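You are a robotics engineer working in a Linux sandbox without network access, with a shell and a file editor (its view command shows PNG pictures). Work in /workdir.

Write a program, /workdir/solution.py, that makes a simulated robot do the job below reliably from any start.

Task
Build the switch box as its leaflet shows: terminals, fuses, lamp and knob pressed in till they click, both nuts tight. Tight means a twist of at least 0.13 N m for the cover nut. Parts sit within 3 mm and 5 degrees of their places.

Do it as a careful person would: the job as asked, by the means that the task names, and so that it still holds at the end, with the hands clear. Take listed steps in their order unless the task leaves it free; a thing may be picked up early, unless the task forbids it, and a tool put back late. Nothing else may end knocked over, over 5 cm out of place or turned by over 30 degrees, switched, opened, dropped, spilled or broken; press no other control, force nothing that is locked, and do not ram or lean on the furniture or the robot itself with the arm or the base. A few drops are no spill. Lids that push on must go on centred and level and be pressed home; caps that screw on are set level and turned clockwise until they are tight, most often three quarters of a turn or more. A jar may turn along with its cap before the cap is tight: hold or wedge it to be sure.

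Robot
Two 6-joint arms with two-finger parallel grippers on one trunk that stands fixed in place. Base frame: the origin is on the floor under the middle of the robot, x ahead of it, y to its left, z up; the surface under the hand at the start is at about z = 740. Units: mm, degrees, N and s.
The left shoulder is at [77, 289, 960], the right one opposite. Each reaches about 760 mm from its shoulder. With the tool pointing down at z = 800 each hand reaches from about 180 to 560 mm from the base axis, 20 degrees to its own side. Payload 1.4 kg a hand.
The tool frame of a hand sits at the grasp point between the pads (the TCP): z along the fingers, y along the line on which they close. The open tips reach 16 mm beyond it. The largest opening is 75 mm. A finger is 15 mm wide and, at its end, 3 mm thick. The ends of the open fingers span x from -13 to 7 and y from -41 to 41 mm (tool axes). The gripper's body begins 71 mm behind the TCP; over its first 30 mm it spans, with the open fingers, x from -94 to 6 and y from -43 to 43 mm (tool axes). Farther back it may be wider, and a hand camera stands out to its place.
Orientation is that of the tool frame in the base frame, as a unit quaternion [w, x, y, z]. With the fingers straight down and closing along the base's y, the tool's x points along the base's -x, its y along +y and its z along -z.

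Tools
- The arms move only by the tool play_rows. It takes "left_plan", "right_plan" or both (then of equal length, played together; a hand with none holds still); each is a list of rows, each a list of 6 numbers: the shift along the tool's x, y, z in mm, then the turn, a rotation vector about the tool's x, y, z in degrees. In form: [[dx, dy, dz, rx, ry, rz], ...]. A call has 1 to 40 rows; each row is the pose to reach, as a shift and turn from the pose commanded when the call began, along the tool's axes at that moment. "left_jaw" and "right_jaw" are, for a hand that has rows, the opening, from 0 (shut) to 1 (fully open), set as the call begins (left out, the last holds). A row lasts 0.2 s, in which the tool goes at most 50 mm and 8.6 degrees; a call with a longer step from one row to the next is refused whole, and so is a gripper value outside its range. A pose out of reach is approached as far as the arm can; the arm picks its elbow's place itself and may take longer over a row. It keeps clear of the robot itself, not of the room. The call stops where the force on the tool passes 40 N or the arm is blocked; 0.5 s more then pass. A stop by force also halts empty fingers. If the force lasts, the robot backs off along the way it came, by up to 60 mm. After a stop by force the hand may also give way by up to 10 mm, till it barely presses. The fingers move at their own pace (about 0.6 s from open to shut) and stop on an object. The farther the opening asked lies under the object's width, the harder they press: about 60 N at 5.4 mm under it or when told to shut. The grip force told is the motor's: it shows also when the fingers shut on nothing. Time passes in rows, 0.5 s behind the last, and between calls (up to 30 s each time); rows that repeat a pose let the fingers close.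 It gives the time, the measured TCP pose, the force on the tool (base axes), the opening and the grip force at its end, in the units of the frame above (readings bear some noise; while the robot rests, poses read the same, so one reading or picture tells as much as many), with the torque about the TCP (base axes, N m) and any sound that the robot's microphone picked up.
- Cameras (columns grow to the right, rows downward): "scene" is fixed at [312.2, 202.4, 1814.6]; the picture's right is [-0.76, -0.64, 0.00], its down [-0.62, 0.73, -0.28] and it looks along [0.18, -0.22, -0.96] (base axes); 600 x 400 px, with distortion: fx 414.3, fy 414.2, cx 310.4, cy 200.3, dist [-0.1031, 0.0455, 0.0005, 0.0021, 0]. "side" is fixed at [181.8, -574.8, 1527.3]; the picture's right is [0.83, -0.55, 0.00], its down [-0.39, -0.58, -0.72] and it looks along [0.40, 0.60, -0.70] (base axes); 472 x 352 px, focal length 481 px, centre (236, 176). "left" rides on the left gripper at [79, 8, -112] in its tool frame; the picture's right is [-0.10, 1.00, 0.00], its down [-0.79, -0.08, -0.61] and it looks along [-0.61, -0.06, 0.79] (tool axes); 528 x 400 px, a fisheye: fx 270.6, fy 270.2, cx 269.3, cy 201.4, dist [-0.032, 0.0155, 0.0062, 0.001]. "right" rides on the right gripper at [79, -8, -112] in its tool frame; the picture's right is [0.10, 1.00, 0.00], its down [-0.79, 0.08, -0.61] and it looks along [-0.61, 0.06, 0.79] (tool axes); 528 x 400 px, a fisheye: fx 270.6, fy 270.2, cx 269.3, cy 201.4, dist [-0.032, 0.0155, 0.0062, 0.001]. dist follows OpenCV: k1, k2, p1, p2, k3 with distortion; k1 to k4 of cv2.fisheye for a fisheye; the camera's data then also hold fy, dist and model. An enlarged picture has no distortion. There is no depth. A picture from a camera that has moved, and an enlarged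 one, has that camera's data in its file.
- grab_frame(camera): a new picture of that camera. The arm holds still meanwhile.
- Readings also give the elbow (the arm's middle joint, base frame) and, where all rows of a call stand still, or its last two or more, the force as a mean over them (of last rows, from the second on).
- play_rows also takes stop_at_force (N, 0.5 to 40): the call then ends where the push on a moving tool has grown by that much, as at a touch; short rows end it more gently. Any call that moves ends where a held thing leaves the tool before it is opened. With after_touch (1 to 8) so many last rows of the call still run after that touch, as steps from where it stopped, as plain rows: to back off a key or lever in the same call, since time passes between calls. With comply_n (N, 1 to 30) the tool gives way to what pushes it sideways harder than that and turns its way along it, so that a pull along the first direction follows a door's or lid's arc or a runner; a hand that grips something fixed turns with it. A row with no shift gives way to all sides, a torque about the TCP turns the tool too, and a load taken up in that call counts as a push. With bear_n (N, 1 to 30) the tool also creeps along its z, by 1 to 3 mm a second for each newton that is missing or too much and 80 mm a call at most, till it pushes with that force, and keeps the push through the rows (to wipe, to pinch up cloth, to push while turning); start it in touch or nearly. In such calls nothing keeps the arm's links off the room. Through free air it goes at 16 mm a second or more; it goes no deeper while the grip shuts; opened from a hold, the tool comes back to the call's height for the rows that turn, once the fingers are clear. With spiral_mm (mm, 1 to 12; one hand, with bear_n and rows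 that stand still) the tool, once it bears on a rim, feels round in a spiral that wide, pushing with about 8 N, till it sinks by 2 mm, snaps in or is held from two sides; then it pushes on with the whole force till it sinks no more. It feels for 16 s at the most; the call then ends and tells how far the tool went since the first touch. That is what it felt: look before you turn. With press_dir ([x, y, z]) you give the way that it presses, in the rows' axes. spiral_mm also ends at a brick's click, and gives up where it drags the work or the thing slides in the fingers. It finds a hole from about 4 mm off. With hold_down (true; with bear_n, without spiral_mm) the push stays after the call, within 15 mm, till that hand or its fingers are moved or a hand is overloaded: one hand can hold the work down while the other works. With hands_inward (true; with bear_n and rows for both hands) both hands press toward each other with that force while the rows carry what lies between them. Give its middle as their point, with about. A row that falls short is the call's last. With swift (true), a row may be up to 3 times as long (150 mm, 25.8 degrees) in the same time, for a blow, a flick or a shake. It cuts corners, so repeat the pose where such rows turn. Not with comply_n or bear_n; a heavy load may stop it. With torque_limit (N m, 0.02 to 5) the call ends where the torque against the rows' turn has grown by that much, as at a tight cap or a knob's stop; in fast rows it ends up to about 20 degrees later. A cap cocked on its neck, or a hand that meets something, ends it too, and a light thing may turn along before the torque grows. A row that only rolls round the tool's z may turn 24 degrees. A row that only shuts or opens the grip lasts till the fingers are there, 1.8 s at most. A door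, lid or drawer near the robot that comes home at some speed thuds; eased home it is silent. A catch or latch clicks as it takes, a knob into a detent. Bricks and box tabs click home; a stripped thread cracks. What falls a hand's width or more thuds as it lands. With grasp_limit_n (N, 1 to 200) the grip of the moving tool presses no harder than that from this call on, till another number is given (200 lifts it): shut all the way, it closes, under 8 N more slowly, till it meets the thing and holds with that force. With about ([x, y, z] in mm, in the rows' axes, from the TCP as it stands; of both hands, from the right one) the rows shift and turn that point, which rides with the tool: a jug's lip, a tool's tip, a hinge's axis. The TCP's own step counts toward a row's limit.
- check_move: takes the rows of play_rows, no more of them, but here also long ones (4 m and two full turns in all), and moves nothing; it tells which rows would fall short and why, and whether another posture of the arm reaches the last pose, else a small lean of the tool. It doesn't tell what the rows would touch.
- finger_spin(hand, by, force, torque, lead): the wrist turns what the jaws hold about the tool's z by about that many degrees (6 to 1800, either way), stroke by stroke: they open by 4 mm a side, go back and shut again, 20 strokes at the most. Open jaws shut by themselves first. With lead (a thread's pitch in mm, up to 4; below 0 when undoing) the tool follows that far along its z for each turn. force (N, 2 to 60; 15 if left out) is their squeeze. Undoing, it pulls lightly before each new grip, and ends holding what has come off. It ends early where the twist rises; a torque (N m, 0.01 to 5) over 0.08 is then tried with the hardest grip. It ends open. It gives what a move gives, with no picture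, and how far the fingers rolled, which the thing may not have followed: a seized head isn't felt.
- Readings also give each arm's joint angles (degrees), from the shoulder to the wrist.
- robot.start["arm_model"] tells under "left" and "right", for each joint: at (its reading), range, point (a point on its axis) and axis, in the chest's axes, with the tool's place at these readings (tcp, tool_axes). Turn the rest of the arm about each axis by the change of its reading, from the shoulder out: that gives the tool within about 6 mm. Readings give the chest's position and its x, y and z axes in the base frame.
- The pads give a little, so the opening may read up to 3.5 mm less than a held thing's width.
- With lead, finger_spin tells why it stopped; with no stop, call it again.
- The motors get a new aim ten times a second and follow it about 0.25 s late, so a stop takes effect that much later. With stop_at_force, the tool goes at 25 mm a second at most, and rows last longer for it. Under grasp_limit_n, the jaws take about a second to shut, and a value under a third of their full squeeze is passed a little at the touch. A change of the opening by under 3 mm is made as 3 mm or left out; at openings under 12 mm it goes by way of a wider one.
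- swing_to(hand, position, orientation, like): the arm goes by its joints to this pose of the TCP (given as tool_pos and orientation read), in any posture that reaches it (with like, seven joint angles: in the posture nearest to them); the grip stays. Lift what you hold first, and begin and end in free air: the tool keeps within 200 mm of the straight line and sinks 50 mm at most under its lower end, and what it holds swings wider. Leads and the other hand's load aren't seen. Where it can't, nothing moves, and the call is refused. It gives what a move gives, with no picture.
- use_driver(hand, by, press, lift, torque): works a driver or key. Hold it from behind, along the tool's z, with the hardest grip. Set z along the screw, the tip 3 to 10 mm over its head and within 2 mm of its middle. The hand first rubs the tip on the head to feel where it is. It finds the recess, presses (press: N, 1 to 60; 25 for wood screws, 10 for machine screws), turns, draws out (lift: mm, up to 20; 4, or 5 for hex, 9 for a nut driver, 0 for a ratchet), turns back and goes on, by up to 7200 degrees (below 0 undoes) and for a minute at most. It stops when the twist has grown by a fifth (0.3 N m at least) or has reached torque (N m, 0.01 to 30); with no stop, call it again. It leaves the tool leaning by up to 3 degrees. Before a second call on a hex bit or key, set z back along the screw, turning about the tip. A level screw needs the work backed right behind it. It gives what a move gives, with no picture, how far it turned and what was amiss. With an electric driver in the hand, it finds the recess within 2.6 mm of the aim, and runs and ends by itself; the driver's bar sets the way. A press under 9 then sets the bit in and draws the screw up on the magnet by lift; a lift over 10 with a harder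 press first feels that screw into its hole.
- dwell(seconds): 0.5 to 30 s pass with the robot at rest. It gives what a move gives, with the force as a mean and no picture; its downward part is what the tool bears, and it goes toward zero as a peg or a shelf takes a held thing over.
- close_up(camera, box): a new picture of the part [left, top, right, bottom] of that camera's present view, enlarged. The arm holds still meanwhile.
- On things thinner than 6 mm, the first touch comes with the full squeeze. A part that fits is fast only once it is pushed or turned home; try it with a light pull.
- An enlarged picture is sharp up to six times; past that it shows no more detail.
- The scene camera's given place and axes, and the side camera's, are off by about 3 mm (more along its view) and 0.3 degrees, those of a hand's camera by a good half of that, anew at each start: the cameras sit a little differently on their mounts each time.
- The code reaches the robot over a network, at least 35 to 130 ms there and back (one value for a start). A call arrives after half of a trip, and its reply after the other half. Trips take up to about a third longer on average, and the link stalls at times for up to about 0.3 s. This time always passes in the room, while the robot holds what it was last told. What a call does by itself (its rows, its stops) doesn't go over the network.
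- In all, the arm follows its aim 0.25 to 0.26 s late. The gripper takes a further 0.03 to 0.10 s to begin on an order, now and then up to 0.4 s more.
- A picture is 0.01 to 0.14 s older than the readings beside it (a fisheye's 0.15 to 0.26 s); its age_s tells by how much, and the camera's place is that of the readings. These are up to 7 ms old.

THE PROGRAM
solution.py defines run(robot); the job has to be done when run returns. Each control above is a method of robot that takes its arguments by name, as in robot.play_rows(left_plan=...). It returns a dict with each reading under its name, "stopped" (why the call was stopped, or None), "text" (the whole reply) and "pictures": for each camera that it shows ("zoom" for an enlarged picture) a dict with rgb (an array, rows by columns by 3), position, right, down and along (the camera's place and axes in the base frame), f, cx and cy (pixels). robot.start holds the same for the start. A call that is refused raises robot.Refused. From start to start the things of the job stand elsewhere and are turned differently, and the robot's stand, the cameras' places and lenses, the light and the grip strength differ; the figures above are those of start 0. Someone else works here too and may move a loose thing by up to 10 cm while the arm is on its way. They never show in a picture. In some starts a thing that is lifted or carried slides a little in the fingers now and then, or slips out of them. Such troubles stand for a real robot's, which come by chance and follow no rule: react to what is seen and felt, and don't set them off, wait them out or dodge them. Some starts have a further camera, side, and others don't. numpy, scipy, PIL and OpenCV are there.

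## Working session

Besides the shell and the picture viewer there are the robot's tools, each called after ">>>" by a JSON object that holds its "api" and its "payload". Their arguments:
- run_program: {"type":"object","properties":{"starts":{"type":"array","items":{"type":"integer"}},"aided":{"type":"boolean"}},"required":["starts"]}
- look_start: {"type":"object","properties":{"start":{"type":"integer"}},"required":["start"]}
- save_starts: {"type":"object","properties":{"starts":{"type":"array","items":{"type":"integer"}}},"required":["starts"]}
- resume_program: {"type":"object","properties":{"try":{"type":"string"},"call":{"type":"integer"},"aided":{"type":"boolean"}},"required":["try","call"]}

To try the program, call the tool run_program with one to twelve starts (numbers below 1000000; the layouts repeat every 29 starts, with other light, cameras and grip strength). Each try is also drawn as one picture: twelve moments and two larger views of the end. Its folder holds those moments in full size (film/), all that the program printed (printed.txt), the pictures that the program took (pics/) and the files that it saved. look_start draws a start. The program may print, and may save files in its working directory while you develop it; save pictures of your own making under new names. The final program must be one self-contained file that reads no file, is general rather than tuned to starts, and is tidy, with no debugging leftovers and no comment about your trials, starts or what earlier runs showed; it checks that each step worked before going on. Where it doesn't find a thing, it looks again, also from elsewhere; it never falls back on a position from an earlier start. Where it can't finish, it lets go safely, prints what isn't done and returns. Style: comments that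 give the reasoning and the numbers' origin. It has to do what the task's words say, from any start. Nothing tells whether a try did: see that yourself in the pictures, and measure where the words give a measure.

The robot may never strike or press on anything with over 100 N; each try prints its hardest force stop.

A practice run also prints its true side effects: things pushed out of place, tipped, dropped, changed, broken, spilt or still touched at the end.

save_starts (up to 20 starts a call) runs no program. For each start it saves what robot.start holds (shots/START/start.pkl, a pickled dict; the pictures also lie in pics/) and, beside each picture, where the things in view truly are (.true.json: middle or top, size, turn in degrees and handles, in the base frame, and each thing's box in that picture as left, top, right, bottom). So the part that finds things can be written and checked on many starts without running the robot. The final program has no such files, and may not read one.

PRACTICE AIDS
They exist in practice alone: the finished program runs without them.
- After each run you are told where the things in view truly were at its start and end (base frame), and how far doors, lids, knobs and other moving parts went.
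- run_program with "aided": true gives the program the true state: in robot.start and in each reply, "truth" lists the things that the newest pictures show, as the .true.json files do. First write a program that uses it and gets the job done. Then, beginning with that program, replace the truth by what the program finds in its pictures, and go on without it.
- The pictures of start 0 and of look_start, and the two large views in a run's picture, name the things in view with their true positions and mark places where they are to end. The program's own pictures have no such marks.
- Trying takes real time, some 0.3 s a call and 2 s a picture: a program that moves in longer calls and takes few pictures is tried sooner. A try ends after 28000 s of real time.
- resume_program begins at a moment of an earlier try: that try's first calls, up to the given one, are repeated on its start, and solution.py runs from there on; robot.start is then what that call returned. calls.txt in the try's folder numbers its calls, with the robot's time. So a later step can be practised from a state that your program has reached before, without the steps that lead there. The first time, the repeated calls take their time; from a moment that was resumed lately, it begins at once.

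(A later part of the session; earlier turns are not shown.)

```bash
cd /workdir; cat lib/things.py
```

```text
from arm import *

# ----------------------------------------------------------------------------------------------------
# The parts and the bench
# ----------------------------------------------------------------------------------------------------

UPRIGHT, ON_SIDE, ON_END, UPSIDE_DOWN, ON_COLLAR = (turn(v) for v in (0 * X, 90 * X, 90 * Y, 180 * X, 53 * X))
BOARD_TOP = 752.0       # the table's height, as the task gives it, and the board's thickness


class Kind:
    """A kind of part: its shape, the ways it lies, those it may be laid down in, and how it can be gripped.

    A grip is the line on which the fingers close, the point between them, the part's width there and, if not all will
    do, the fingers' leans round that line. The first `seating` grips leave the fingers room at the part's seat."""

    def __init__(self, name, shape, lies, rests, grips, seating, likeness, weight=0.0):
        self.name, self.shape, self.weight = name, shape, weight
        self.lies, self.rests = ([shift(-Z * apply(T, shape.corners)[:, 2].min()) @ T for T in ways]
                                 for ways in (lies, rests))
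        self.twins = np.array([turn(Z * 360 * k / likeness) for k in range(likeness)])     # turns that don't show
        self.round = likeness > 2
        self.radius = norm(shape.corners).max()
        self.foot, self.crown = shape.low[2] * Z, np.r_[grips[0][1][:2], shape.high[2]]
        grasps = []
        for k, (line, point, width, *leans) in enumerate(grips):
            closings = (line, -line) if line[2] or likeness == 1 else (line,)
            for lean, depth, closing in itertools.product(leans or range(0, 360, 5), (1.5, 4, 7, 10), closings):
                along = rot(line * lean) @ (X if line[2] else -Z)
                G = frame(np.c_[np.cross(closing, along), closing, along], point + (depth - TIP) * along)
                if shape.distance(apply(G, SKIN + SKIN_OPENING * width)).min() > 0:
                    grasps.append((G, width, depth, k < seating))
        self.grasps, self.widths, self.depths, self.seats_by = (np.array(v) for v in zip(*grasps))

    def up(self, T):
        """The direction of the part at T that would be straight up in the lie that it is nearest to."""
        ups = np.vstack([(T @ self.twins)[:, :3, :3] @ lie[2, :3] for lie in (UPRIGHT, *self.lies)])
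        return ups[ups[:, 2].argmax()]

    def nearest_twin(self, T, like):
        """The pose that looks the same as T and is turned least from `like`."""
        if self.round:
            side = inv(T) @ like
            return T @ turn(Z * np.degrees(np.arctan2(side[1, 0] - side[0, 1], side[0, 0] + side[1, 1])))
        return min(T @ self.twins, key=lambda twin: norm(rvec(inv(like) @ twin)))


EVERY_WAY = (ON_SIDE, UPRIGHT, UPSIDE_DOWN, ON_END)
# Leaning fingers keep off the next terminal on the rail only if they grip high and off the middle.
TERMINAL = Kind('terminal', terminal_shape(), EVERY_WAY, (UPRIGHT, ON_SIDE),
                [(X, 3 * Z, 40), (X, 8 * Z, 40), (X, 10 * Z - 4 * Y, 40, *range(-55, -15, 5)), (Y, 4 * Z, 14), (Z, 3 * Z, 22)], 3, 2)
FUSE = Kind('fuse', fuse_shape(), (ON_SIDE, UPSIDE_DOWN, ON_END), (ON_SIDE, ON_END),
            [(X, 5 * Z, 42), (Y, 6 * Z, 18), (Z, 5 * Z, 18)], 2, 2)
GROMMET = Kind('grommet', grommet_shape(), (UPRIGHT, ON_SIDE, UPSIDE_DOWN, ON_END), (UPRIGHT, ON_SIDE),
               [(Y, 4 * Z, 13), (X, 0 * Z, 28), (Z, 0 * Z, 25)], 1, 2)
NUT = Kind('nut', nut_shape(), (UPRIGHT, UPSIDE_DOWN, ON_SIDE, ON_COLLAR), (UPRIGHT, UPSIDE_DOWN, ON_SIDE),
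           [(X, 2.5 * Z, 21.4)], 1, 24)
KNOB = Kind('knob', knob_shape(), (UPRIGHT, UPSIDE_DOWN, ON_SIDE), (UPRIGHT, UPSIDE_DOWN, ON_SIDE),
            [(X, 0 * Z, 27.4)], 1, 24)
LAMP = Kind('lamp', lamp_shape(), (UPRIGHT, ON_SIDE), (UPRIGHT,), [(X, 10 * Z, 17.5)], 1, 24)
COVER = Kind('cover', cover_shape(), (UPRIGHT,), (), [(Y, np.array([10, 0, 15.0]), 60)], 1, 1, 2.1)


class Part:
    """A part and its pose (None while that is unknown).

    It is `seated` once it has entered its seat, `fast` once it has clicked or is tight, and `done` once it is seen home."""

    def __init__(self, name, kind, tone, T=None):
        self.name, self.kind, self.tone, self.T = name, kind, tone, T
        self.seated = self.fast = self.done = False
        # How often the fingers have missed it since they last moved it, have shoved it, and have met a stop with it.
        self.misses = self.shoves = self.stops = 0


class Seat:
    """Where a part belongs, in the box's frame, and how it gets there.

    It is lined up `gap` mm over its first touch, which is `entry` mm over the seat, to `within` (see Arm.settle);
    if it has play only one way, it is `tight` across that. It then slides freely down to `loose` mm over the seat,
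    and is made fast by a 'click', by its 'thread' or by a light 'push'."""

    def __init__(self, p, fastening, entry, loose, tight=None, within=(0.6, 2.5, 1.2, 1.2), gap=4.0):
        self.T, self.fastening, self.entry, self.loose = shift(p), fastening, entry, loose
        self.tight, self.within, self.gap = tight, within, gap


class Bench:
    """Where everything is. The box stands loose on the board, and is in `doubt` by some mm after a touch."""

    def __init__(self, parts, board=None, box=None):
        self.parts, self.board, self.box, self.doubt = parts, board, box, 0.3
        self.ghosts = []        # kinds and places of parts that were not there when a hand came for them
        self.cover = next(part for part in parts if part.kind is COVER)

    def at(self, x, y, z):
        return self.board @ shift((x, y, z))

    def landmark(self):
        """The shape that tells best where the box is, and its pose."""
        return (COVER.shape, self.cover.T) if self.cover.seated else (BOX, self.box)

    def move_box(self, old, new):
        """Moves the box, with all that is in it, on the level as a landmark has moved."""
        change = shift((new - old)[:3, 3] * [1, 1, 0]) @ turn(Z * rvec(new @ inv(old))[2], old[:3, 3])
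        self.box, self.doubt = change @ self.box, 0.3
        for part in self.parts:
            if part.seated:
                part.T = change @ part.T

    def in_box(self, spot):
        return not self.cover.seated and (np.abs(apply(inv(self.box), spot)[:2]) < BOX.high[:2]).all()

    def vacant(self, spot):
        return all(norm(spot - part.T[:3, 3]) > 9 for part in self.parts if part.T is not None)

    def solids(self, but=None):
        """The things that must not be touched and those that had better not be, as shapes with their poses."""
        fixed, loose = [(BOX, self.box), (FIXTURES, self.board)], [(SURROUNDINGS, self.board)]
        for part in self.parts:
            if part is not but and part.T is not None:
                (fixed if part.seated or part.kind is COVER else loose).append((part.kind.shape, part.T))
        return fixed, loose

    def floor(self, points, but=None):
        """The height of the fixed things under each point."""
        fixed = [(GROUND, self.board)] + self.solids(but)[0]
        return np.max([shape.top(apply(inv(T), points)) + T[2, 3] for shape, T in fixed], axis=0)

    def clearance(self, points, but=None, doubt=0.0):
        """How far points, each in `doubt` by so many mm, keep from the ground, fixed things and loose ones."""
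        doubt = doubt + np.zeros(len(points))
        gaps = []
        for group in ([(GROUND, self.board)], *self.solids(but)):
            gap = 25.0
            for shape, T in group:
                local = (points - T[:3, 3]) @ T[:3, :3]
                near = ((local > shape.low - gap) & (local < shape.high + gap)).all(axis=1)
                if near.any():
                    gap = min(gap, (shape.distance(local[near]) - doubt[near]).min())
            gaps.append(gap)
        return gaps

    def gripper_clearance(self, T, openings, but=None):
        """The same for the gripper at T. A degree's error in its lean puts its far ends in doubt."""
        points = np.vstack([apply(T, SKIN + SKIN_OPENING * opening) for opening in openings])
        low = points[:, 2] < self.box[2, 3] + 110
        return self.clearance(points[low], but, np.tile(0.017 * norm(SKIN - TIP * Z), len(openings))[low])

    def free_spots(self, part, count=12):
        """Places on the board with room to lay a part down, well apart; roomy ones near the robot come first."""
        ring = np.array([(0, 0, 10), *[rot(Z * a) @ (r, 0, 10) for a in range(0, 360, 30) for r in (12, 25)]])
        grid = np.array(list(itertools.product(range(-130, 120, 20), range(-290, 291, 20), [0])))
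        points = apply(self.board, (grid[:, None] + ring).reshape(-1, 3))
        room = np.full(len(points), 40.0)
        for shape, T in sum(self.solids(part), []):
            local = apply(inv(T), points)
            near = ((local > shape.low - 40) & (local < shape.high + 40)).all(axis=1)
            room[near] = np.minimum(room[near], shape.distance(local[near]))
        room = room.reshape(len(grid), -1).min(axis=1)
        worth, spots = np.where(room > 10, 100 + room - 0.15 * grid[:, 0], 0), []
        while len(spots) < count and worth.max() > 0:
            spots.append(grid[worth.argmax()])
            worth[norm(grid - spots[-1]) < 65] = 0
        return [self.at(*spot) for spot in spots]

    def stands(self, kind):
        """The poses in which the board's fixtures hold this kind of part."""
        if kind is FUSE:
            return [self.at(x, y, NEST_TOP + 4) for x, y in NESTS]
        return [self.at(*LAMP_RING, 16)] if kind is LAMP else []

    def free_nests(self, part):
        nests = self.stands(FUSE) if part.kind is FUSE else []
        return [T for T in nests if self.clearance(apply(T, FUSE.shape.skin), part)[2] > 5]


# ----------------------------------------------------------------------------------------------------
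# Planning: which hand takes a part how, and where it is laid down to be taken anew
# ----------------------------------------------------------------------------------------------------

LIFT = 55.0             # takes a part's foot from the box's floor over its rim
PICK_ROOM, RELEASE_ROOM = (14.0, 7.0), (14.0, 9.0, 5.0)     # how much wider than a part the fingers come, and leave
SHOVE_OPENING = 12.0    # no part passes between the fingers
TIP_EDGE = np.array([FINGER_FRONT, 0, TIP])     # where shut fingers that lean outward touch first
LAST_RESORT = 20.0      # a cost above that of any other chain of moves


class Move:
    """A part is taken at `start` and put at `end`.

    The tool is at `grasp` in the part's frame, and its fingers come `room` mm wider than the part."""

    def __init__(self, arm, part, index, start, end, room, last):
        self.arm, self.part, self.index, self.start, self.end = arm, part, index, start, end
        self.grasp, self.width, self.room, self.last = part.kind.grasps[index], part.kind.widths[index], room, last
        self.nested = part.kind is FUSE and end[2, 2] > 0.9 and not last


def shortfall(value, enough, least):
    """A cost that grows from 0 where a value is `enough` to 1 at its `least`, and bars anything below."""
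    return np.where(value < least, np.inf, np.clip((enough - value) / (enough - least), 0, 1) ** 2)


class Place:
    """A place where a part may lie: the `poses` that look alike there, and the `costs` of holding it in them."""

    def __init__(self, poses, costs, rooms, toll, rise):
        self.poses, self.costs, self.rooms, self.toll, self.rise = poses, costs, rooms, toll, rise
        self.checked = np.zeros(costs.shape[2], bool)       # the grasps whose collisions are in the costs


class Planner:
    """Finds the cheapest chain of moves that takes a part to its seat.

    A move costs 1, and more with little room for the joints or the gripper. Reach is worked out for every
    place and grasp at once; collisions, which take longer, only for the places that a best chain uses."""

    def __init__(self, bench, arms, part):
        self.bench, self.arms, self.part, self.kind, self.lows = bench, arms, part, part.kind, {}

    def place(self, T, floor, rooms, toll=np.inf, rise=0.0):
        """A place with its costs by arm, pose and grasp, as if nothing but a level floor were in the way."""
        kind, poses = self.kind, T @ self.kind.twins
        tools = poses[:, None] @ kind.grasps
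        key = (poses[:, 2] - [0, 0, 0, floor]).round(2).tobytes()
        if key not in self.lows:
            up = tools[..., 2, :3]
            self.lows[key] = (up @ SKIN_HULL.T).min(axis=-1) + tools[..., 2, 3] - floor - np.abs(up[..., 1]) * kind.widths / 2
        open_to = (self.lows[key] > 0) & (tools[..., 2, 2] < -0.35)
        costs = np.full((len(self.arms), *open_to.shape), np.inf, np.float32)
        for cost, arm in zip(costs, self.arms):
            room = arm.room(shift(Z * rise) @ tools[open_to])
            cost[open_to] = 0.8 * shortfall(room, 9, 1.5) + 0.1 * (1 + tools[open_to][:, 2, 2])
        return Place(poses, costs, rooms, toll, rise)

    def crowd_cost(self, place, pose, g):
        """The cost of the gripper's nearness to other things, with the best of the place's openings."""
        T, width, options = place.poses[pose] @ self.kind.grasps[g], self.kind.widths[g], []
        for k, room in enumerate(place.rooms):
            opening = min(width + room, FULL_OPENING)
            ground, fixed, loose = self.bench.gripper_clearance(T, [opening, width], self.part)
            # To graze a fixed thing is worse than three moves more, and to jostle a loose one is the last resort.
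            options.append((0.3 * shortfall(ground, 3, 0.3) + 3 * shortfall(fixed, 5, -3) + 3 * (fixed < 0.3)
                            + 15 * shortfall(loose, 4, -15) + LAST_RESORT * (loose < -2) + 0.3 * k, room))
            if options[0][0] < 0.3:
                break
        cost, room = min(options)
        # A finger can slide closely past a neighbour only once the seat guides the part.
        if place.rise and fixed < 1.5:
            cost += 3 * (self.bench.gripper_clearance(shift(Z * 0.8 * place.rise) @ T, [width], self.part)[1] < 1.5)
        return cost, room

    def add_crowding(self, place, wanted):
        """Adds the collisions' costs for each wanted grasp's most promising poses, and bars its others."""
        costs = place.costs
        for g in np.flatnonzero(wanted & ~place.checked & np.isfinite(costs).any(axis=(0, 1))):
            best = np.full(len(self.arms), np.inf)
            for rank, pose in enumerate(np.argsort(costs[:, :, g].min(axis=0))):
                if rank < 30 and (costs[:, pose, g] < best - 0.03).any():
                    costs[:, pose, g] += self.crowd_cost(place, pose, g)[0]
                    best = np.minimum(best, costs[:, pose, g])
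                else:
                    costs[:, pose, g] = np.inf
        place.checked |= wanted

    def stops(self):
        """The poses in which the part can be laid down on the way, each with a toll for how shaky it is."""
        yaws = [turn(Z * a) for a in range(0, 360, 30)]
        stops = [(T, 0.2) for T in self.bench.free_nests(self.part)]
        for spot, rest in itertools.product(self.bench.free_spots(self.part), self.kind.rests):
            level = abs(rest[2, 2]) > 0.9
            stops += [(spot @ yaw @ rest, 0.1 if rest[2, 3] < 15 else 0.6)
                      for yaw in (yaws if not level else yaws[:1] if self.kind.round else yaws[:6])]
        return stops

    def goal(self, seat):
        """The seat as a place. Upright fingers press best, the camera should see the part, and a nut needs long strokes."""
        kind, T = self.kind, self.bench.box @ seat.T
        place = self.place(T, self.bench.box[2, 3], RELEASE_ROOM[-1:], rise=seat.entry)
        place.costs += np.where(kind.seats_by, 0.5 * (1 + kind.grasps[:, 2, 2]), np.inf)
        eyes = (inv(self.bench.box) @ place.poses[:, None] @ kind.grasps @ self.arms[0].mount)[..., :3, 3] + Z * seat.entry
        place.costs += 0.7 * BOX.hides(eyes.reshape(-1, 3), apply(seat.T, Z * seat.entry)).reshape(eyes.shape[:2])
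        for cost, arm in zip(place.costs, self.arms) if seat.fastening == 'thread' else ():
            start, span = strokes(arm, T, kind.grasps)
            middles = shift(Z * seat.entry) @ T @ np.array([turn(Z * yaw) for yaw in start - span / 2]) @ kind.grasps
            # A hand that leans by over 47 degrees sweeps round below the box's rim.
            cost += shortfall(span, 200, 60) + shortfall(arm.room(middles), 9, 1.5) + np.where(kind.grasps[:, 2, 2] > -0.68, np.inf, 0)
        return place

    def plan(self, seat, avoid):
        """The cost and the chain of moves to the seat, if any. Holds (arm, grasp) to `avoid` are those that have failed."""
        kind, top = self.kind, self.bench.box[2, 3]
        fees = np.tile(1 + 0.25 * shortfall(kind.depths, 9, 0), (len(self.arms), 1))
        for arm, g in avoid:
            fees[self.arms.index(arm)] += 0.6 * self.like(g) * (kind.widths == kind.widths[g])
        places = [self.place(self.part.T, top - BOARD, PICK_ROOM), self.goal(seat)]
        cost, chain = self.search(places, fees.ravel())
        if cost > 2.3:          # two moves cost at least that
            places += [self.place(T, top, PICK_ROOM[:1], toll) for T, toll in self.stops()]
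            cost, chain = self.search(places, fees.ravel())
        return cost, [self.move(places[a], hold, places[b], b == 1) for a, hold, b in chain]

    def like(self, g):
        """Which grasps come from about the same side as this one."""
        return norm(self.kind.grasps[:, :3, 2] - self.kind.grasps[g, :3, 2]) < 0.2

    def search(self, places, fees):
        """The cheapest chain whose collisions have all been looked into, and its cost."""
        table = np.array([place.costs.min(axis=1).ravel() for place in places])
        while True:
            cost, chain = self.cheapest(table, fees, np.array([place.toll for place in places]))
            used = [(p, hold % len(self.kind.grasps)) for a, hold, b in chain for p in (a, b)]
            if all(places[p].checked[g] for p, g in used):
                return cost, chain
            for p, g in used:
                if not places[p].checked[g]:
                    self.add_crowding(places[p], self.like(g))
                    table[p] = places[p].costs.min(axis=1).ravel()

    @staticmethod
    def cheapest(table, fees, tolls):
        """Links (place, hold, place) from place 0 to place 1, given each place's cost for each hold."""
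        holds, stages, best = table[0] + fees, [], (np.inf, [])
        for length in range(1, 6):
            ends = holds + table[1]
            if ends.min() < best[0]:
                chain, hold, place = [], ends.argmin(), 1
                for came_from, brought_by in reversed(stages):
                    chain.insert(0, (came_from[hold], hold, place))
                    place = came_from[hold]
                    hold = brought_by[place]
                best = ends.min(), [(0, hold, place)] + chain
            if best[0] < length + 1.1:
                break
            laid = table + holds.astype(np.float32)
            taken = table + (laid.min(axis=1) + tolls).astype(np.float32)[:, None]
            stages.append((taken.argmin(axis=0), laid.argmin(axis=1)))
            holds = taken.min(axis=0) + fees
        return best

    def move(self, source, hold, goal, last):
        side, g = divmod(hold, len(self.kind.grasps))
        start, end = (place.costs[side, :, g].argmin() for place in (source, goal))
        room = self.crowd_cost(source, start, g)[1]
        move = Move(self.arms[side], self.part, g, source.poses[start], goal.poses[end], room, last)
        move.costs = (source.costs[side, :, g].min(), goal.costs[side, :, g].min())
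        return move


def best_shove(bench, arms, part):
    """How to shove a part that is hard to get at into the open and toward the robot.

    Returns the arm and the tool's first and last pose, or None."""
    shape, middle = part.kind.shape, part.T[:3, 3]
    skin, fingers = apply(part.T, shape.skin), SKIN + SKIN_OPENING * SHOVE_OPENING
    least = np.minimum(bench.clearance(skin, part), 4) - 1.5
    bases, ways = np.array([BASE[arm.hand] for arm in arms]), []
    for way in (rot(Z * a) @ X for a in range(0, 360, 15)):
        for length in range(10, 91, 10):
            gaps = bench.clearance(skin + way * length, part)
            # The part has to slide on as it lies, and not tumble off the board.
            if (gaps < least).any() or gaps[0] > least[0] + 3:
                break
            nearer = norm(middle - bases).min() - norm(middle + way * length - bases).min()
            ways += [(min(nearer, 55) + min(gaps[1:]) + 0.1 * length, length, way)] if length >= 30 else []
    for _, length, way in sorted(ways, key=lambda option: -option[0])[:30]:
        options = []
        for arm, lean, yaw in itertools.product(arms, (15, 30, 38, 45), range(-90, 91, 30)):
            R = pointing((0, 0, 0), heading(middle - BASE[arm.hand]), lean) @ turn(Z * yaw)
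            low = apply(R, fingers)[:, 2].min()
            T = shift(np.r_[middle[:2], max(skin[:, 2].min() + 4, middle[2] - 4) - low] - apply(R, TIP * Z) * [1, 1, 0]) @ R
            for back in range(16, 61, 4) if arm.room(T) > 1.5 else ():
                start, end = shift(-way * back) @ T, shift(way * (length - back + 8)) @ T
                if shape.distance(apply(inv(part.T) @ start, fingers)).min() > 5:
                    gaps = np.min([bench.gripper_clearance(between(start, end, share), [SHOVE_OPENING], part)
                                   for share in np.linspace(0, 1, 5)], axis=0)
                    # Fingers that go abreast keep the part from turning aside.
                    options.append((shortfall(min(arm.room(start), arm.room(end)), 9, 1.5) + shortfall(min(gaps), 5, 0.5)
                                    + abs(R[:3, 1] @ way), arm, start, end))
                    break
        best = min(options, key=lambda option: option[0], default=[np.inf])
        if best[0] < np.inf:
            return best[1:]
    return None


def best_push(bench, arms, part):
    """The arm, and the pose of its tool, in which the shut fingers press on a seated part with the least give."""
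    crown, options = apply(part.T, part.kind.crown), []
    for arm, lean, yaw in itertools.product(arms, range(5, 56, 5), range(-60, 61, 20)):
        R = pointing((0, 0, 0), heading(crown - BASE[arm.hand]) + yaw, lean)
        T = shift(crown - apply(R, TIP_EDGE)) @ R
        if arm.room(T) > 1.5:
            q = arm.joints(T)
            give = norm(jacobian(arm.hand, q, TIP_EDGE)[:3] @ arm.loading(-Z, TIP_EDGE, q=q))      # 4 to 8 mm for each N
            crowding = 3 * shortfall(min(bench.gripper_clearance(T, [0], part)), 6, -1)
            options.append((give / 3 + shortfall(arm.room(T), 9, 1.5) + crowding, arm, T))
    best = min(options, key=lambda option: option[0], default=[np.inf])
    return best[1:] if best[0] < np.inf else None


def strokes(arm, seat, grasps):
    """For each grasp of a nut on its stud, the longest clockwise stroke that the arm can follow: start, degrees."""
    yaws = np.arange(180, -180, -6)
    T = (seat @ np.array([turn(Z * yaw) for yaw in yaws]))[:, None] @ grasps
    follows = arm.room(T) > 4
    run, longest, last = np.zeros((3, len(grasps)))
    for k in range(2 * len(yaws)):
        run = (run + 1) * follows[k % len(yaws)]
        last, longest = np.where(run > longest, k, last), np.maximum(run, longest)
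    return 180 - 6 * (last - longest + 1), 6 * (longest - 1)
```

```bash
cd /workdir; sed -n 1,300p lib/hands.py
```

```text
from finding import *

# ----------------------------------------------------------------------------------------------------
# What the hands do
# ----------------------------------------------------------------------------------------------------

PARKED = np.array([50, -15, 98, 80, 0, 0.0])     # the left arm's joints beside the board, out of the cameras' way
PADS = (TIP - 5) * Z                            # about where the pads hold a part
LIGHT_GRIP, HARDEST_GRIP = 15, 200              # limits in N; the fingers slip on a nut at about 0.006 N m for each N
STEADY_PUSH, CLICK_FORCES = 8, (14, 20, 25, 30, 35)     # N; with friction, the last reads close to the robot's stop at 40
PITCH, NUT_ROOM = 1.0, 9.0                      # an M6 thread; how much the fingers open to go back
TIGHTENING = 0.2                                # N m: half as much again as the task asks


class Mishap(Exception):
    """A step did not go as meant; the bench has to be looked at anew."""


class Hand:
    """An arm at the bench, and the part that it holds."""

    def __init__(self, arm, bench):
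        self.arm, self.bench, self.parked = arm, bench, PARKED * [SIDE[arm.hand], 1, 1, 1, 1, 1]
        # The part, its pose in the tool's frame, its width, and the tool's pose when it took the part.
        self.part, self.grip, self.width, self.taken_at = None, None, 0, None

    # Going about

    def clearance(self, T, opening):
        gaps = self.bench.gripper_clearance(T, [opening], self.part)
        if self.part:
            gaps += self.bench.clearance(apply(T @ self.grip, self.part.kind.shape.skin), self.part)
        return min(gaps)

    def travel(self, q, opening=None):
        """Goes to the joints q through free air, the shoulder raising the arm on the way as far as is needed."""
        arm = self.arm
        if not arm.aim_known:
            arm.swing(arm.q)
        wide = max(arm.opening, opening or 0)
        enough = min(20, *(self.clearance(arm.tool(end), wide) - 1 for end in (arm.q, q)))
        for bump in (0, 3, 6, 10, 15, 22, 30):
            n = int(max((np.abs(q - arm.q) / [3.5, 3.5, 3.5, 5, 5, 6]).max(), bump / 1.5)) + 2
            share = (1 - np.cos(np.pi * np.arange(1, n + 1) / n)) / 2
            path = arm.q + np.outer(share, q - arm.q) - np.outer(np.sin(np.pi * share) ** 0.6 * bump, np.eye(6)[1])
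            path[-1] = q
            if all(self.clearance(arm.tool(step), wide) > enough for step in path):
                break
        arm.follow(path, opening)

    def hover(self, T, opening=None):
        self.travel(self.arm.joints(self.arm.lifted(T, LIFT)), opening)

    def park(self):
        if np.abs(self.arm.q - self.parked).max() > 8:
            self.travel(self.parked)
        self.arm.aim_known = False      # when the robot stops the other arm, it resets this one's aim too

    # Looking

    def look(self, points, but=None, margin=0):
        """A picture of these points in which the hand's load and all things but one count as screens."""
        view = self.arm.look(points, margin)
        view.screens += [(part.kind.shape, part.T, 1.0) for part in self.bench.parts
                         if part is not but and part is not self.part and part.T is not None
                         and view.inside(view.project(part.T[:3, 3]), -150 - 10 * part.kind.radius)]
        if self.part and self.part is not but:
            view.screens.append((self.part.kind.shape, self.arm.tool() @ self.grip, 2.5))
        return view

    def sight(self, spot):
        """Learns where the tool and the box truly are from what shows of the box round a spot."""
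        arm = self.arm
        shape, T = self.bench.landmark()
        eye, points = arm.camera()[:3, 3], apply(T, shape.points)
        # A cover in the hand hides all but the box's near wall, so that has to show from end to end.
        for cone, doubt in ((48, 0), (60, 3)) if self.part is self.bench.cover else ((30, 0), (42, 3)):
            view = self.look(np.vstack([points[angle(points - eye, spot - eye) < cone], spot]), margin=50)
            view.screens = [screen for screen in view.screens if screen[0] is not shape]
            view.screens += [] if shape is BOX else [(BOX, self.bench.box, 0.5)]
            seen = arm.learn(view, shape, T, play=self.bench.doubt + doubt)
            if seen is not None:
                self.bench.move_box(T, seen)
                trace('box', untwist(inv(self.bench.board) @ self.bench.box))
                return
        raise Mishap('the %s hand does not find the box' % arm.hand)

    def viewpoints(self, spot, distances):
        """The joints at which the camera sees a spot past the open fingers, from one of these distances."""
        arm, poses = self.arm, []
        for yaw, lean, far in itertools.product(range(-120, 121, 20), range(-10, 51, 10), distances):
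            T = pointing((0, 0, 0), yaw, lean)
            T = shift(spot - apply(T @ arm.mount, unit((0, -0.3, 1)) * far)) @ T
            if joint_room(ik(arm.hand, T)) > 7 and trunk_room(T) > 0 and T[2, 3] > BOARD_TOP + 115 and T[0, 3] < spot[0] + 40:
                poses.append(T)
        return np.reshape([arm.joints(T) for T in poses], (-1, 6))

    def calibrate(self):
        """Learns the arm's errors from its own fingers and from views of the box in very different postures."""
        arm, joints = self.arm, self.viewpoints(apply(self.bench.box, 30 * Z), (230, 280))
        apart, found = 1000 - np.abs(joints[:, 3:] - [40, 0, 0]).sum(axis=1), 0
        for _ in range(9):
            q = joints[apart.argmax()]
            apart = np.minimum(apart, norm((joints - q) * [2, 2, 1, 1, 1.5, 0.5]))
            self.travel(q, FULL_OPENING)
            if not found:
                view = arm.look(apply(arm.tool(), [(0, y, z) for y in (-55, 55) for z in (-15, 20)]))
                view.screens = []
                arm.learn(view, gripper_shape(arm.opening), np.eye(4), on_hand=True)
            view = self.look(apply(self.bench.box, BOX.corners), margin=0 if found else 150)
            found += arm.learn(view, BOX, self.bench.box) is not None
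            if found == 5:
                return True
        return found > 1

    def slant(self, spot, q):
        """How many degrees off straight above the camera sees a spot from, at the joints q."""
        return angle(self.arm.camera(q)[:3, 3] - spot, Z)

    def vantages(self, spot, distances, slants):
        """For each slant, the joints from which the camera sees a spot most nearly so."""
        joints = self.viewpoints(spot, distances)
        return [min(joints, default=self.arm.q, key=lambda q: abs(self.slant(spot, q) - slant) + 0.1 * abs(q[5]))
                for slant in slants]

    def look_over(self, spot, radius):
        """A picture of all that is round a spot."""
        self.travel(*self.vantages(spot, (300, 340), [0]), FULL_OPENING)
        return self.look(spot + np.array([rot(Z * a) @ X * radius for a in range(0, 360, 45)]))

    def refit(self, part, starts, deviations):
        """The fit to a new picture of a part that should lie near one of these poses, the first by preference."""
        shape, fits = part.kind.shape, []
        view = self.look(apply(starts[0], shape.corners), part, 30)
        view.screens += [(BOX, self.bench.box, 0.5), (FIXTURES, self.bench.board, 0.3)]
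        scale = view.f / norm((view.T - starts[0])[:3, 3])
        for T in starts:
            spread = level_spread(T, *deviations)
            tries = [T] + search(view, shape, T, 2.5 * max(deviations[:2]) * scale, (-8, 0, 8), 3)
            fits += [Fit([view], shape, start, spread, prior=T) for start in tries]
            for fit in fits[-len(tries):]:
                fit.worth = fit.evidence(view, 1.6 * scale) * (1 if T is starts[0] else 0.85) - 0.15 * fit.strain
        fit = max(fits, key=lambda fit: fit.worth)
        trace('refit', part.name, fit.count, fit.found, fit.strain, fit.T[:3, 3], (fit.T - starts[0])[:3, 3], rvec(fit.T @ inv(starts[0])), np.array([f.worth for f in fits]), view=view, items=[(shape, fit.T)])
        return fit

    def holding(self):
        """Whether the fingers stand as they should on the part. The pads give by about 1 mm."""
        return abs(self.arm.opening + 1 - self.width) < 3

    def check_grip(self):
        """Measures how the part sits in the fingers. The pads square it; it can shift only in their plane."""
        arm, shape = self.arm, self.part.kind.shape
        if not self.holding():
            raise Mishap('the %s is not in the fingers' % self.part.name)
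        view = self.look(apply(arm.tool() @ self.grip, shape.corners), self.part, 40)
        view.screens.append((BOX, self.bench.box, 0.5))
        scale = view.f / norm((view.T - arm.tool() @ self.grip)[:3, 3])

        def best(swings, doubt, reach):
            spread = spread_in(inv(self.grip) @ shift(PADS), (3, 0.5, 3, 1, doubt, 1))
            priors = [arm.tool() @ turn(Y * swing, PADS) @ self.grip for swing in swings]
            fits = [Fit([view], shape, start, spread, prior=T) for T in priors for start in [T] + search(view, shape, T, reach, count=2)]
            return max(((fit.evidence(view, 1.6 * scale) - 0.15 * fit.strain, fit) for fit in fits), key=lambda pair: pair[0])
        # An outline tells a swing badly from a shift, and the part has seldom swung.
        (worth, fit), (slid_worth, slid) = best((0,), 1.5, 30), best(range(-30, 31, 10), 6, 90)
        # Among many poses a wrong one may fit passably, so a big slide has to fit much better.
        fit = slid if slid_worth > 1.15 * abs(worth) + 3 and slid.found > 0.5 else fit
        trace('grip', self.part.name, arm.opening, fit.count, fit.found, fit.strain, untwist(shift(-PADS) @ inv(arm.tool()) @ fit.T @ inv(self.grip) @ shift(PADS)), view=view, items=[(shape, fit.T)])
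        if fit.count < 30:      # the box's wall hides the part
            return
        if fit.found < 0.35:
            raise Mishap('the %s does not sit in the fingers as it should' % self.part.name)
        self.grip = inv(arm.tool()) @ fit.T

    # Taking and leaving

    def reachable(self, T, opening, part, leeway):
        """Whether the tool can be at T to hold the part. Its clearance has a margin, which `leeway` takes back."""
        ground, fixed, _ = self.bench.gripper_clearance(T, [opening], part)
        return self.arm.room(T) > 0 and min(ground, fixed) > -leeway

    def approach(self, part, tool, opening):
        """Hovers over a tool pose and looks at the part again. Returns that pose put right, or None if it is far off."""
        kind, lies = part.kind, part.T
        self.hover(tool, opening)
        # From above, a small part looks much the same when it is turned over, end for end.
        flipped = [] if kind is COVER else [lies @ turn(180 * X)]
        fit = self.refit(part, [lies] + flipped, (4, 1.5, 0.7 if angle(kind.up(lies), Z) < 1 else 4, 6))
        if fit.found < 0.42:
            self.bench.ghosts.append((kind, lies[:3, 3]))
            raise Mishap('the %s is not where it was' % part.name)
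        part.T = kind.nearest_twin(fit.T, lies)
        change = untwist(inv(lies) @ part.T)
        return part.T @ inv(lies) @ tool if norm(change[:3]) < 9 and norm(change[3:]) < 12 else None

    def shove(self, part, start, end):
        """Pushes a part along with the fingertips."""
        T = self.approach(part, start, SHOVE_OPENING)
        if T is not None:
            aside = shift((T - start)[:3, 3] * [1, 1, 0])
            part.misses, part.shoves = 0, part.shoves + 1
            self.arm.go(aside @ start, 30)
            self.arm.go(aside @ end, 30)
            trace('shoved', self.arm.miss(aside @ end), self.arm.force)
            self.rise()

    def pick(self, part, move):
        """Takes a part. Returns False, with its pose put right, if it does not lie as the move needs it."""
        arm, kind = self.arm, part.kind
        opening = min(move.width + move.room, FULL_OPENING)
        T = self.approach(part, move.start @ move.grasp, opening)
        if T is None:
            return False
        part.misses += 1
        above = arm.lifted(T, apply(part.T, kind.shape.corners)[:, 2].max() - apply(T, TIP * Z)[2] + 7)
        arm.go(above)
        arm.settle(above, TIP * Z, (min(1.5, move.room / 6), 4, 2, 2), 3)
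        arm.go(T, 25)
        arm.settle(T, TIP * Z, (2, 2, 2.5, 2.5), 2)
        miss = arm.miss(T, TIP * Z)
        trace('at grasp', miss)
        if norm(miss[:3]) > 6:
            raise Mishap('the fingers meet something at the %s' % part.name)
        # The pads centre and square the part; what the tool misses in their plane stays.
        off = untwist(shift(-PADS) @ inv(arm.tool()) @ T @ shift(PADS)) * [1, 0, 1, 0, 1, 0]
        self.grip, self.width = shift(PADS) @ twist(off) @ shift(-PADS) @ inv(move.grasp), move.width
        arm.jaws(0, grasp_limit_n=HARDEST_GRIP)
        trace('shut', arm.opening, arm.squeeze)
        if not (self.holding() and self.comes_up(kind.weight)):
            arm.load = 0, None
            self.relax()
            arm.jaws(opening)
            raise Mishap('the fingers do not get the %s' % part.name)
        self.part, self.taken_at, part.T, part.misses = part, T, None, 0
        arm.go(arm.lifted(T, LIFT), 50)
        return True

    def comes_up(self, weight):
        """Whether a short lift, which pulls with a few N at most, shows that the fingers have caught nothing fixed."""
        arm = self.arm
        arm.load, raised = (weight, self.grip[:3, 3]), arm.lifted(arm.tool(), 25)
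        arm.go(raised, 50, rests=1)
        trace('comes up', arm.miss(raised), arm.force)
        return arm.miss(raised)[2] < 15

    def rise(self):
        self.arm.go(self.arm.lifted(self.arm.tool(), LIFT), 50)

    def relax(self):
        self.arm.ramp(self.arm.slack_aim(), int(np.abs(self.arm.aim - self.arm.q).max() / 5) + 1)

    def release(self):
        """Takes the strain off the arm, opens the fingers as far as there is room and draws them straight up."""
        arm, part = self.arm, self.part
        arm.load = 0, None
        self.relax()
        roomy = (room for room in RELEASE_ROOM if min(self.bench.gripper_clearance(arm.tool(), [self.width + room], part)) > 1)
        arm.jaws(self.width + next(roomy, RELEASE_ROOM[-1]), grasp_limit_n=HARDEST_GRIP)
        self.part = None
        self.rise()

    def placing(self, end, tilts):
        """The tool's pose for putting the part, as it is held now, at `end`, with the first tilt that leaves room."""
        corners = self.part.kind.shape.corners
        for leeway, tilt in itertools.product((1, 3.5), tilts):
            T = end @ inv(self.grip) @ turn(Y * tilt, self.grip[:3, 3])
            T = shift(Z * (apply(end, corners)[:, 2].min() - apply(T @ self.grip, corners)[:, 2].min())) @ T
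            if self.reachable(T, self.width, self.part, leeway):
                return T
        raise Mishap('the %s has slid too far in the fingers' % self.part.name)

    def carry(self, end, tilts=(0,)):
        """Carries the part to above the pose `end` and checks how it is held. Returns the tool's pose at `end`."""
        T = self.placing(end, tilts)
        for _ in range(2):
            self.hover(T)
            self.check_grip()
            before, T = T, self.placing(end, tilts)
            if norm(rvec(inv(before) @ T)) < 8:
                break
        return T

    def lay(self, move):
        """Lays the part down to take it anew. On the board it may land a little tilted, and then falls flat."""
        arm, part = self.arm, self.part
        T = self.carry(move.end, (0,) if move.nested else (0, 4, -4, 8, -8, 12, -12))
        foot = apply(inv(T), move.end[:3, 3] - Z * 10)
        if move.nested:
            arm.learn(self.look(apply(move.end, 2 * part.kind.shape.corners)), FIXTURES, self.bench.board, play=0.7)
        above = arm.raised(T, foot, 5) if not move.nested else shift(Z * 14) @ T
        arm.go(above)
        arm.settle(above, foot, (1.2, 3, 2, 2) if move.nested else (5, 3, 2, 5), 3)
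        if move.nested:
            arm.go(shift(-Z * 2) @ T, 20)
        else:
            arm.play(arm.lowering(2.5 - arm.miss(T, foot)[2], foot))
        miss = arm.miss(T, foot)
        trace('laid', miss, arm.force)
        self.release()
```

```bash
cd /workdir; sed -n 300,570p lib/hands.py
```

```text
        self.release()
        part.T = shift(-miss[:3] * [1, 1, 0]) @ move.end

    def put_back(self):
        """Sets the part down where it was taken, however it sits in the fingers now."""
        points = apply(self.taken_at @ self.grip, self.part.kind.shape.skin)
        T = shift(Z * max(0, (self.bench.floor(points, self.part) - points[:, 2]).max() - 1)) @ self.taken_at
        self.hover(T)
        self.arm.go(T, 30)
        self.release()

    def withdraw(self):
        """Leaves off whatever was going on, with the fingers empty, and parks."""
        arm = self.arm
        if self.part and (self.part.seated or arm.opening < 5):
            self.release()
        elif self.clearance(arm.tool(), arm.opening) < 20:
            self.relax()
            self.rise()
        if self.part:
            self.put_back()
        self.park()

    # Seating

    def land(self, seat, end, aside):
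        """Lines the part up over `end` (box's frame), a little aside, and lowers it past the first touch.

        Returns the tool's pose when the part is home and the part's foot in the tool's frame, or None if the arm
        would not stand where it should."""
        arm, bench = self.arm, self.bench

        def poised():
            foot = apply(self.grip, self.part.kind.foot)
            return arm.raised(bench.box @ shift(aside + Z * seat.entry) @ end @ inv(self.grip), foot, seat.gap), foot
        for _ in range(3):
            self.sight((bench.box @ end)[:3, 3])
            if norm(arm.miss(*poised())[:3]) < 6:
                break
            arm.go(poised()[0])
        self.check_grip()
        above, foot = poised()
        if norm(arm.miss(above, foot)[3:]) > 8 or arm.settle(above, foot, seat.within, 7) > 2.5:
            return None
        arm.play(arm.lowering(seat.gap + 7 - arm.miss(above, foot)[2], foot))
        bench.doubt = 2.0
        trace('landed', aside, arm.miss(bench.box @ end @ inv(self.grip), foot), arm.force, arm.q)
        return bench.box @ shift(aside) @ end @ inv(self.grip), foot

    def press(self, home, point, force, height=0.0):
        """Presses down toward a height over the pose `home`. Returns the height that a point of the tool gets to."""
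        self.arm.ramp(self.arm.pressing(shift(Z * height) @ home, point, force), 3)
        trace('press', force, self.arm.miss(home, point), self.arm.force, self.arm.sounds)
        return FLEX * force - self.arm.miss(home, point)[2]

    def back_off(self, seat, home, foot, more=0):
        """Draws the part up off its seat so gently that one that has caught keeps the hand down. Returns its height."""
        self.relax()
        self.arm.go(self.arm.raised(shift(Z * seat.entry) @ home, foot, seat.gap + more), 25)
        trace('backed off', -self.arm.miss(home, foot)[2], self.arm.force, self.arm.sounds)
        return -self.arm.miss(home, foot)[2]

    def asides(self, seat, end):
        """How far aside to try the part, in turn. A picture errs most along the line of sight."""
        if seat.tight is not None:
            return [0.5 * k * seat.tight for k in (0, 1, -1, 0, 2, -2, 3, -3, 1, -1)]
        along = 1.5 * unit((end - end @ inv(self.grip) @ self.arm.mount)[:3, 3] * [1, 1, 0])
        steps = [(0, 0), (1, 0), (-1, 0), (0, 1), (0, -1), (0, 0), (2, 0), (1, 1), (-1, -1), (1, -1), (-1, 1), (-2, 0)]
        return steps @ np.array([along, np.cross(Z, along)])

    def enter(self, seat, end):
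        """Gets the part started on its seat, trying a little to each side in turn, and slides it as far as it goes."""
        arm, landing, deep, asides = self.arm, None, seat.entry - 1.8, self.asides(seat, end)
        for _ in range(len(asides)):
            if not landing:
                self.carry(self.bench.box @ end)
            arm.sounds.clear()
            landing = self.land(seat, end, asides[0])
            if not landing:
                self.rise()
                continue
            (home, foot), asides = landing, asides[1:]
            height = -arm.miss(home, foot)[2]
            # A chamfer may need a push to guide the part in.
            for force in (2, 7) if seat.fastening == 'click' else (2,):
                if height > deep:
                    height = self.press(home, foot, force, seat.entry - 2)
            if height > deep or norm(arm.miss(home, foot)[:2]) > 5:
                height = self.back_off(seat, home, foot)
            if height < deep:
                if height > seat.loose + 3:
                    arm.go(shift(Z * seat.loose) @ home, 25)
                    trace('slid', arm.miss(home, foot), arm.force)
                # If a steady push does not take a part down to its catch, it stands beside its seat.
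                if (seat.fastening != 'click' or self.press(home, foot, STEADY_PUSH) < seat.loose or self.clicked()
                        or self.back_off(seat, home, foot) < deep):
                    return home, foot
        raise Mishap('the %s does not go in' % self.part.name)

    def press_home(self, seat, home, point):
        """Presses a part home; one that is to click, harder and harder till it does."""
        if seat.fastening != 'click':
            self.press(home, point, 5)
            return
        pushing = False
        for force in itertools.takewhile(lambda _: not self.clicked(), CLICK_FORCES):
            try:
                if not pushing:
                    self.press(home, point, STEADY_PUSH)
                pushing = True
                if not self.clicked():
                    self.arm.pulse(force - STEADY_PUSH, point)
                    trace('press', force, self.arm.miss(home, point), self.arm.force, self.arm.sounds)
            except Blocked:
                pushing = False     # the robot ends a hard push by itself, which may well have been enough
                trace('press', force, 'BLOCKED', self.arm.sounds)

    def clicked(self):
        return any('snap' in sound for sound in self.arm.sounds)

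    def insert(self, seat, move):
        """Puts the part on its seat, presses it home and leaves it there."""
        part, end = self.part, inv(self.bench.box) @ move.end
        if seat.fastening == 'thread':
            end = seat.T @ turn(Z * np.mean(self.stroke_ends(seat, move)))
        home, foot = self.enter(seat, end)
        part.T, part.seated = self.bench.box @ end, True
        move.end = part.T
        self.press_home(seat, home, foot)
        part.fast = seat.fastening == 'push' or seat.fastening == 'click' and self.clicked()
        # A part that has not clicked may stand askew and would fall over, so it is better taken anew.
        # After the robot's own stops, the hand's aim may be several mm off.
        if seat.fastening == 'click' and not part.fast and part.stops < 2 and self.back_off(seat, home, foot, 8) > seat.entry:
            part.T, part.seated, part.stops = None, False, part.stops + 1
            raise Mishap('the %s does not click' % part.name)
        self.release()

    def inspect(self, part, seat, move, repeat):
        """Looks how a seated part stands, from where the hand seated it or from other sides. Returns its height."""
        spot = part.T[:3, 3]
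        joints = [self.arm.joints(self.arm.lifted(frame(move.end[:3, :3], spot) @ move.grasp, LIFT))]
        # From straight above, a picture hardly tells the height.
        joints = joints * int(self.slant(spot, joints[0]) > 22) + self.vantages(spot, (200, 240), (40, 25))
        for q in np.roll(joints, -(repeat // 3), axis=0):
            if np.abs(q - self.arm.q).max() > 12:
                self.travel(q)
            part.seated = part.kind is not COVER        # the cover is not to be checked against itself
            try:
                self.sight(part.T[:3, 3])
            except Mishap:
                continue
            finally:
                part.seated = True
            home = part.kind.nearest_twin(self.bench.box @ seat.T, part.T)
            # One picture can't tell a height from a shift toward the camera; but the seat leaves little room to shift.
            fit = self.refit(part, [shift(Z * share * seat.entry) @ home for share in (0, 0.5)], (0.3, 3, 0.7, 1.5))
            off = untwist(inv(home) @ fit.T)
            trace('INSPECT', part.name, off, fit.found)
            if fit.found > 0.35 and norm(off[:2]) < 3:
                # The cover's holes have some play on the studs, about as much as a picture errs.
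                part.T = home @ twist(off * [0.5, 0.5, 0, 0, 0, 0.5 * (not part.kind.round)])
                return off[2]
        part.seated = part.fast = False
        raise Mishap('the %s is not on its seat' % part.name)

    def push(self, part, seat, T, height):
        """Presses a part home that stands `height` mm over its seat, with the shut fingers at about the pose T."""
        arm = self.arm
        self.hover(T, 0)
        self.sight(part.T[:3, 3])
        home = shift(apply(part.T, part.kind.crown) - apply(T, TIP_EDGE)) @ T
        above = arm.raised(shift(Z * max(height, 0)) @ home, TIP_EDGE, 5)
        arm.go(above)
        arm.settle(above, TIP_EDGE, (1.2, 3, 3, 5), 4)
        arm.sounds.clear()
        arm.play(arm.lowering(9 - arm.miss(above, TIP_EDGE)[2], TIP_EDGE))
        self.bench.doubt = 2.0
        self.press_home(seat, home, TIP_EDGE)
        self.relax()
        self.rise()
        part.fast = part.fast or seat.fastening == 'push' or self.clicked()

    # Screwing

    def stroke_ends(self, seat, move):
        """The nut's yaws between which the arm can follow it, held by the move's grasp, and keep clear."""
        T = self.bench.box @ seat.T
        start, span = (value[0] for value in strokes(self.arm, T, move.grasp[None]))
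        ends = []
        for sense in (1, -1):
            yaws = start - span / 2 + sense * np.arange(0, min(span / 2 - 3, 81), 8)
            clear = itertools.takewhile(lambda yaw: self.reachable(T @ turn(Z * yaw) @ move.grasp, move.width + NUT_ROOM, move.part, 1.5), yaws)
            ends.append([yaws[0], *clear][-1])
        return ends

    def screw(self, nut, seat, move, height):
        """Turns a nut down that stands `height` mm over its seat, and tightens it.

        It is run down by a grip so light that the fingers slip on it before the box would turn along."""
        arm, bench = self.arm, self.bench
        first, last = self.stroke_ends(seat, move)
        foot, opening, bias = apply(inv(move.grasp), NUT.foot), move.width + NUT_ROOM, np.zeros(3)
        if first - last < 30:
            raise Mishap('there is no room to turn the nut')

        def pose(yaw, offset=(0, 0, 0)):
            return shift(offset) @ bench.box @ shift(Z * (max(height, 0) + 0.5)) @ seat.T @ turn(Z * yaw) @ move.grasp

        def sweep(start, end, step, offset=np.zeros(3)):
            share = np.linspace(0, 1, int(abs(end - start) / step) + 3)[1:]
            share = share / 2 + (1 - np.cos(np.pi * share)) / 4
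            return [arm.joints(pose(start + (end - start) * s, offset * s)) for s in share]
        height, self.width = min(height - 0.5, seat.loose), move.width
        self.hover(pose(first), opening)
        self.sight(nut.T[:3, 3])
        arm.go(pose(first, Z * 14))
        arm.settle(pose(first, Z * 14), foot, (1.5, 4, 2, 5), 3)
        arm.go(pose(first), 25)
        for count in itertools.count(1):
            if norm(arm.miss(pose(first), foot)[:3]) > 3:
                arm.settle(pose(first), foot, (2, 2, 3, 8), 3)
            bench.doubt = 2.0
            if height > 0.3:
                arm.load = -5, foot
                arm.follow([arm.q] * 4 + sweep(first, last, 12), 0, rests=2, swift=True, grasp_limit_n=LIGHT_GRIP)
                trace('stroke', count, height, arm.miss(pose(last), foot), arm.torque, arm.force, arm.opening, arm.squeeze)
                # Fingers that slip round the nut also slide down it.
                height = min(height, 0 if height < 2 and arm.miss(pose(last), foot)[2] > 6 else np.inf)
            else:
                stop = self.tighten(nut, move, first - last)
                if stop is not None:
                    # One stop may have another cause; a tight nut stops a second stroke too, as it begins.
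                    nut.fast, nut.stops = nut.stops > 0 and stop < 25, nut.stops + 1
                    self.release()
                    return
                self.part, arm.load = None, (0, None)
                self.relax()
            held, arm.load = self.holding(), (0, None)
            height -= PITCH * (first - last) / 360
            # The quick way back ends a little off, and always alike.
            arm.follow([arm.q] * 2 + sweep(last, first, 16, bias), opening, swift=True)
            bias = np.clip(bias + 0.4 * arm.miss(pose(first), foot)[:3], -5, 5)
            trace('back', arm.miss(pose(first), foot), bias)
            if not held:
                raise Mishap('the fingers miss the nut')
            if height < -1:
                self.rise()
                return
            if count % 5 == 0 or height <= 0.3:
                self.sight(nut.T[:3, 3])

    def tighten(self, nut, move, span):
        """One slow stroke with the hardest grip, pressing so that the box stays. Returns where it stops, if it does."""
        arm, foot = self.arm, apply(inv(move.grasp), NUT.foot)
        arm.jaws(0, grasp_limit_n=HARDEST_GRIP)
        if not self.holding():
            raise Mishap('the fingers miss the nut')
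        self.part, self.grip, start = nut, inv(move.grasp), arm.tool()
        arm.load = -12, foot
        arm.follow([arm.q], rests=1)
        try:
            arm.follow([arm.joints(turn(-Z * degrees, apply(start, foot)) @ start) for degrees in np.arange(4, span, 4)],
                       torque_limit=TIGHTENING)
        except Blocked as stop:
            trace('tighten stop', stop, arm.torque, arm.force, arm.squeeze, arm.miss(start, foot), arm.sounds)
            if 'torque' not in str(stop) or not self.holding():
                raise
            return arm.miss(start)[5]
        trace('tighten free', arm.torque, arm.force, arm.squeeze, arm.miss(start, foot), arm.sounds)
        return None
```

```bash
cd /workdir; rm -rf lib_ctx16_rummage; cp -r lib lib_ctx16_rummage; cp snap/finding.py snap/things.py snap/vision.py lib/; python3 build.py; cp solution.py good/v2.py; ls runs | tail -5; python3 - <<'E'
print([(n,n%29) for n in range(201,213)])
E
```

```text
2417 lines
046_start172
047_start145
047_start146
047_start148
047_start150
[(201, 27), (202, 28), (203, 0), (204, 1), (205, 2), (206, 3), (207, 4), (208, 5), (209, 6), (210, 7), (211, 8), (212, 9)]
```

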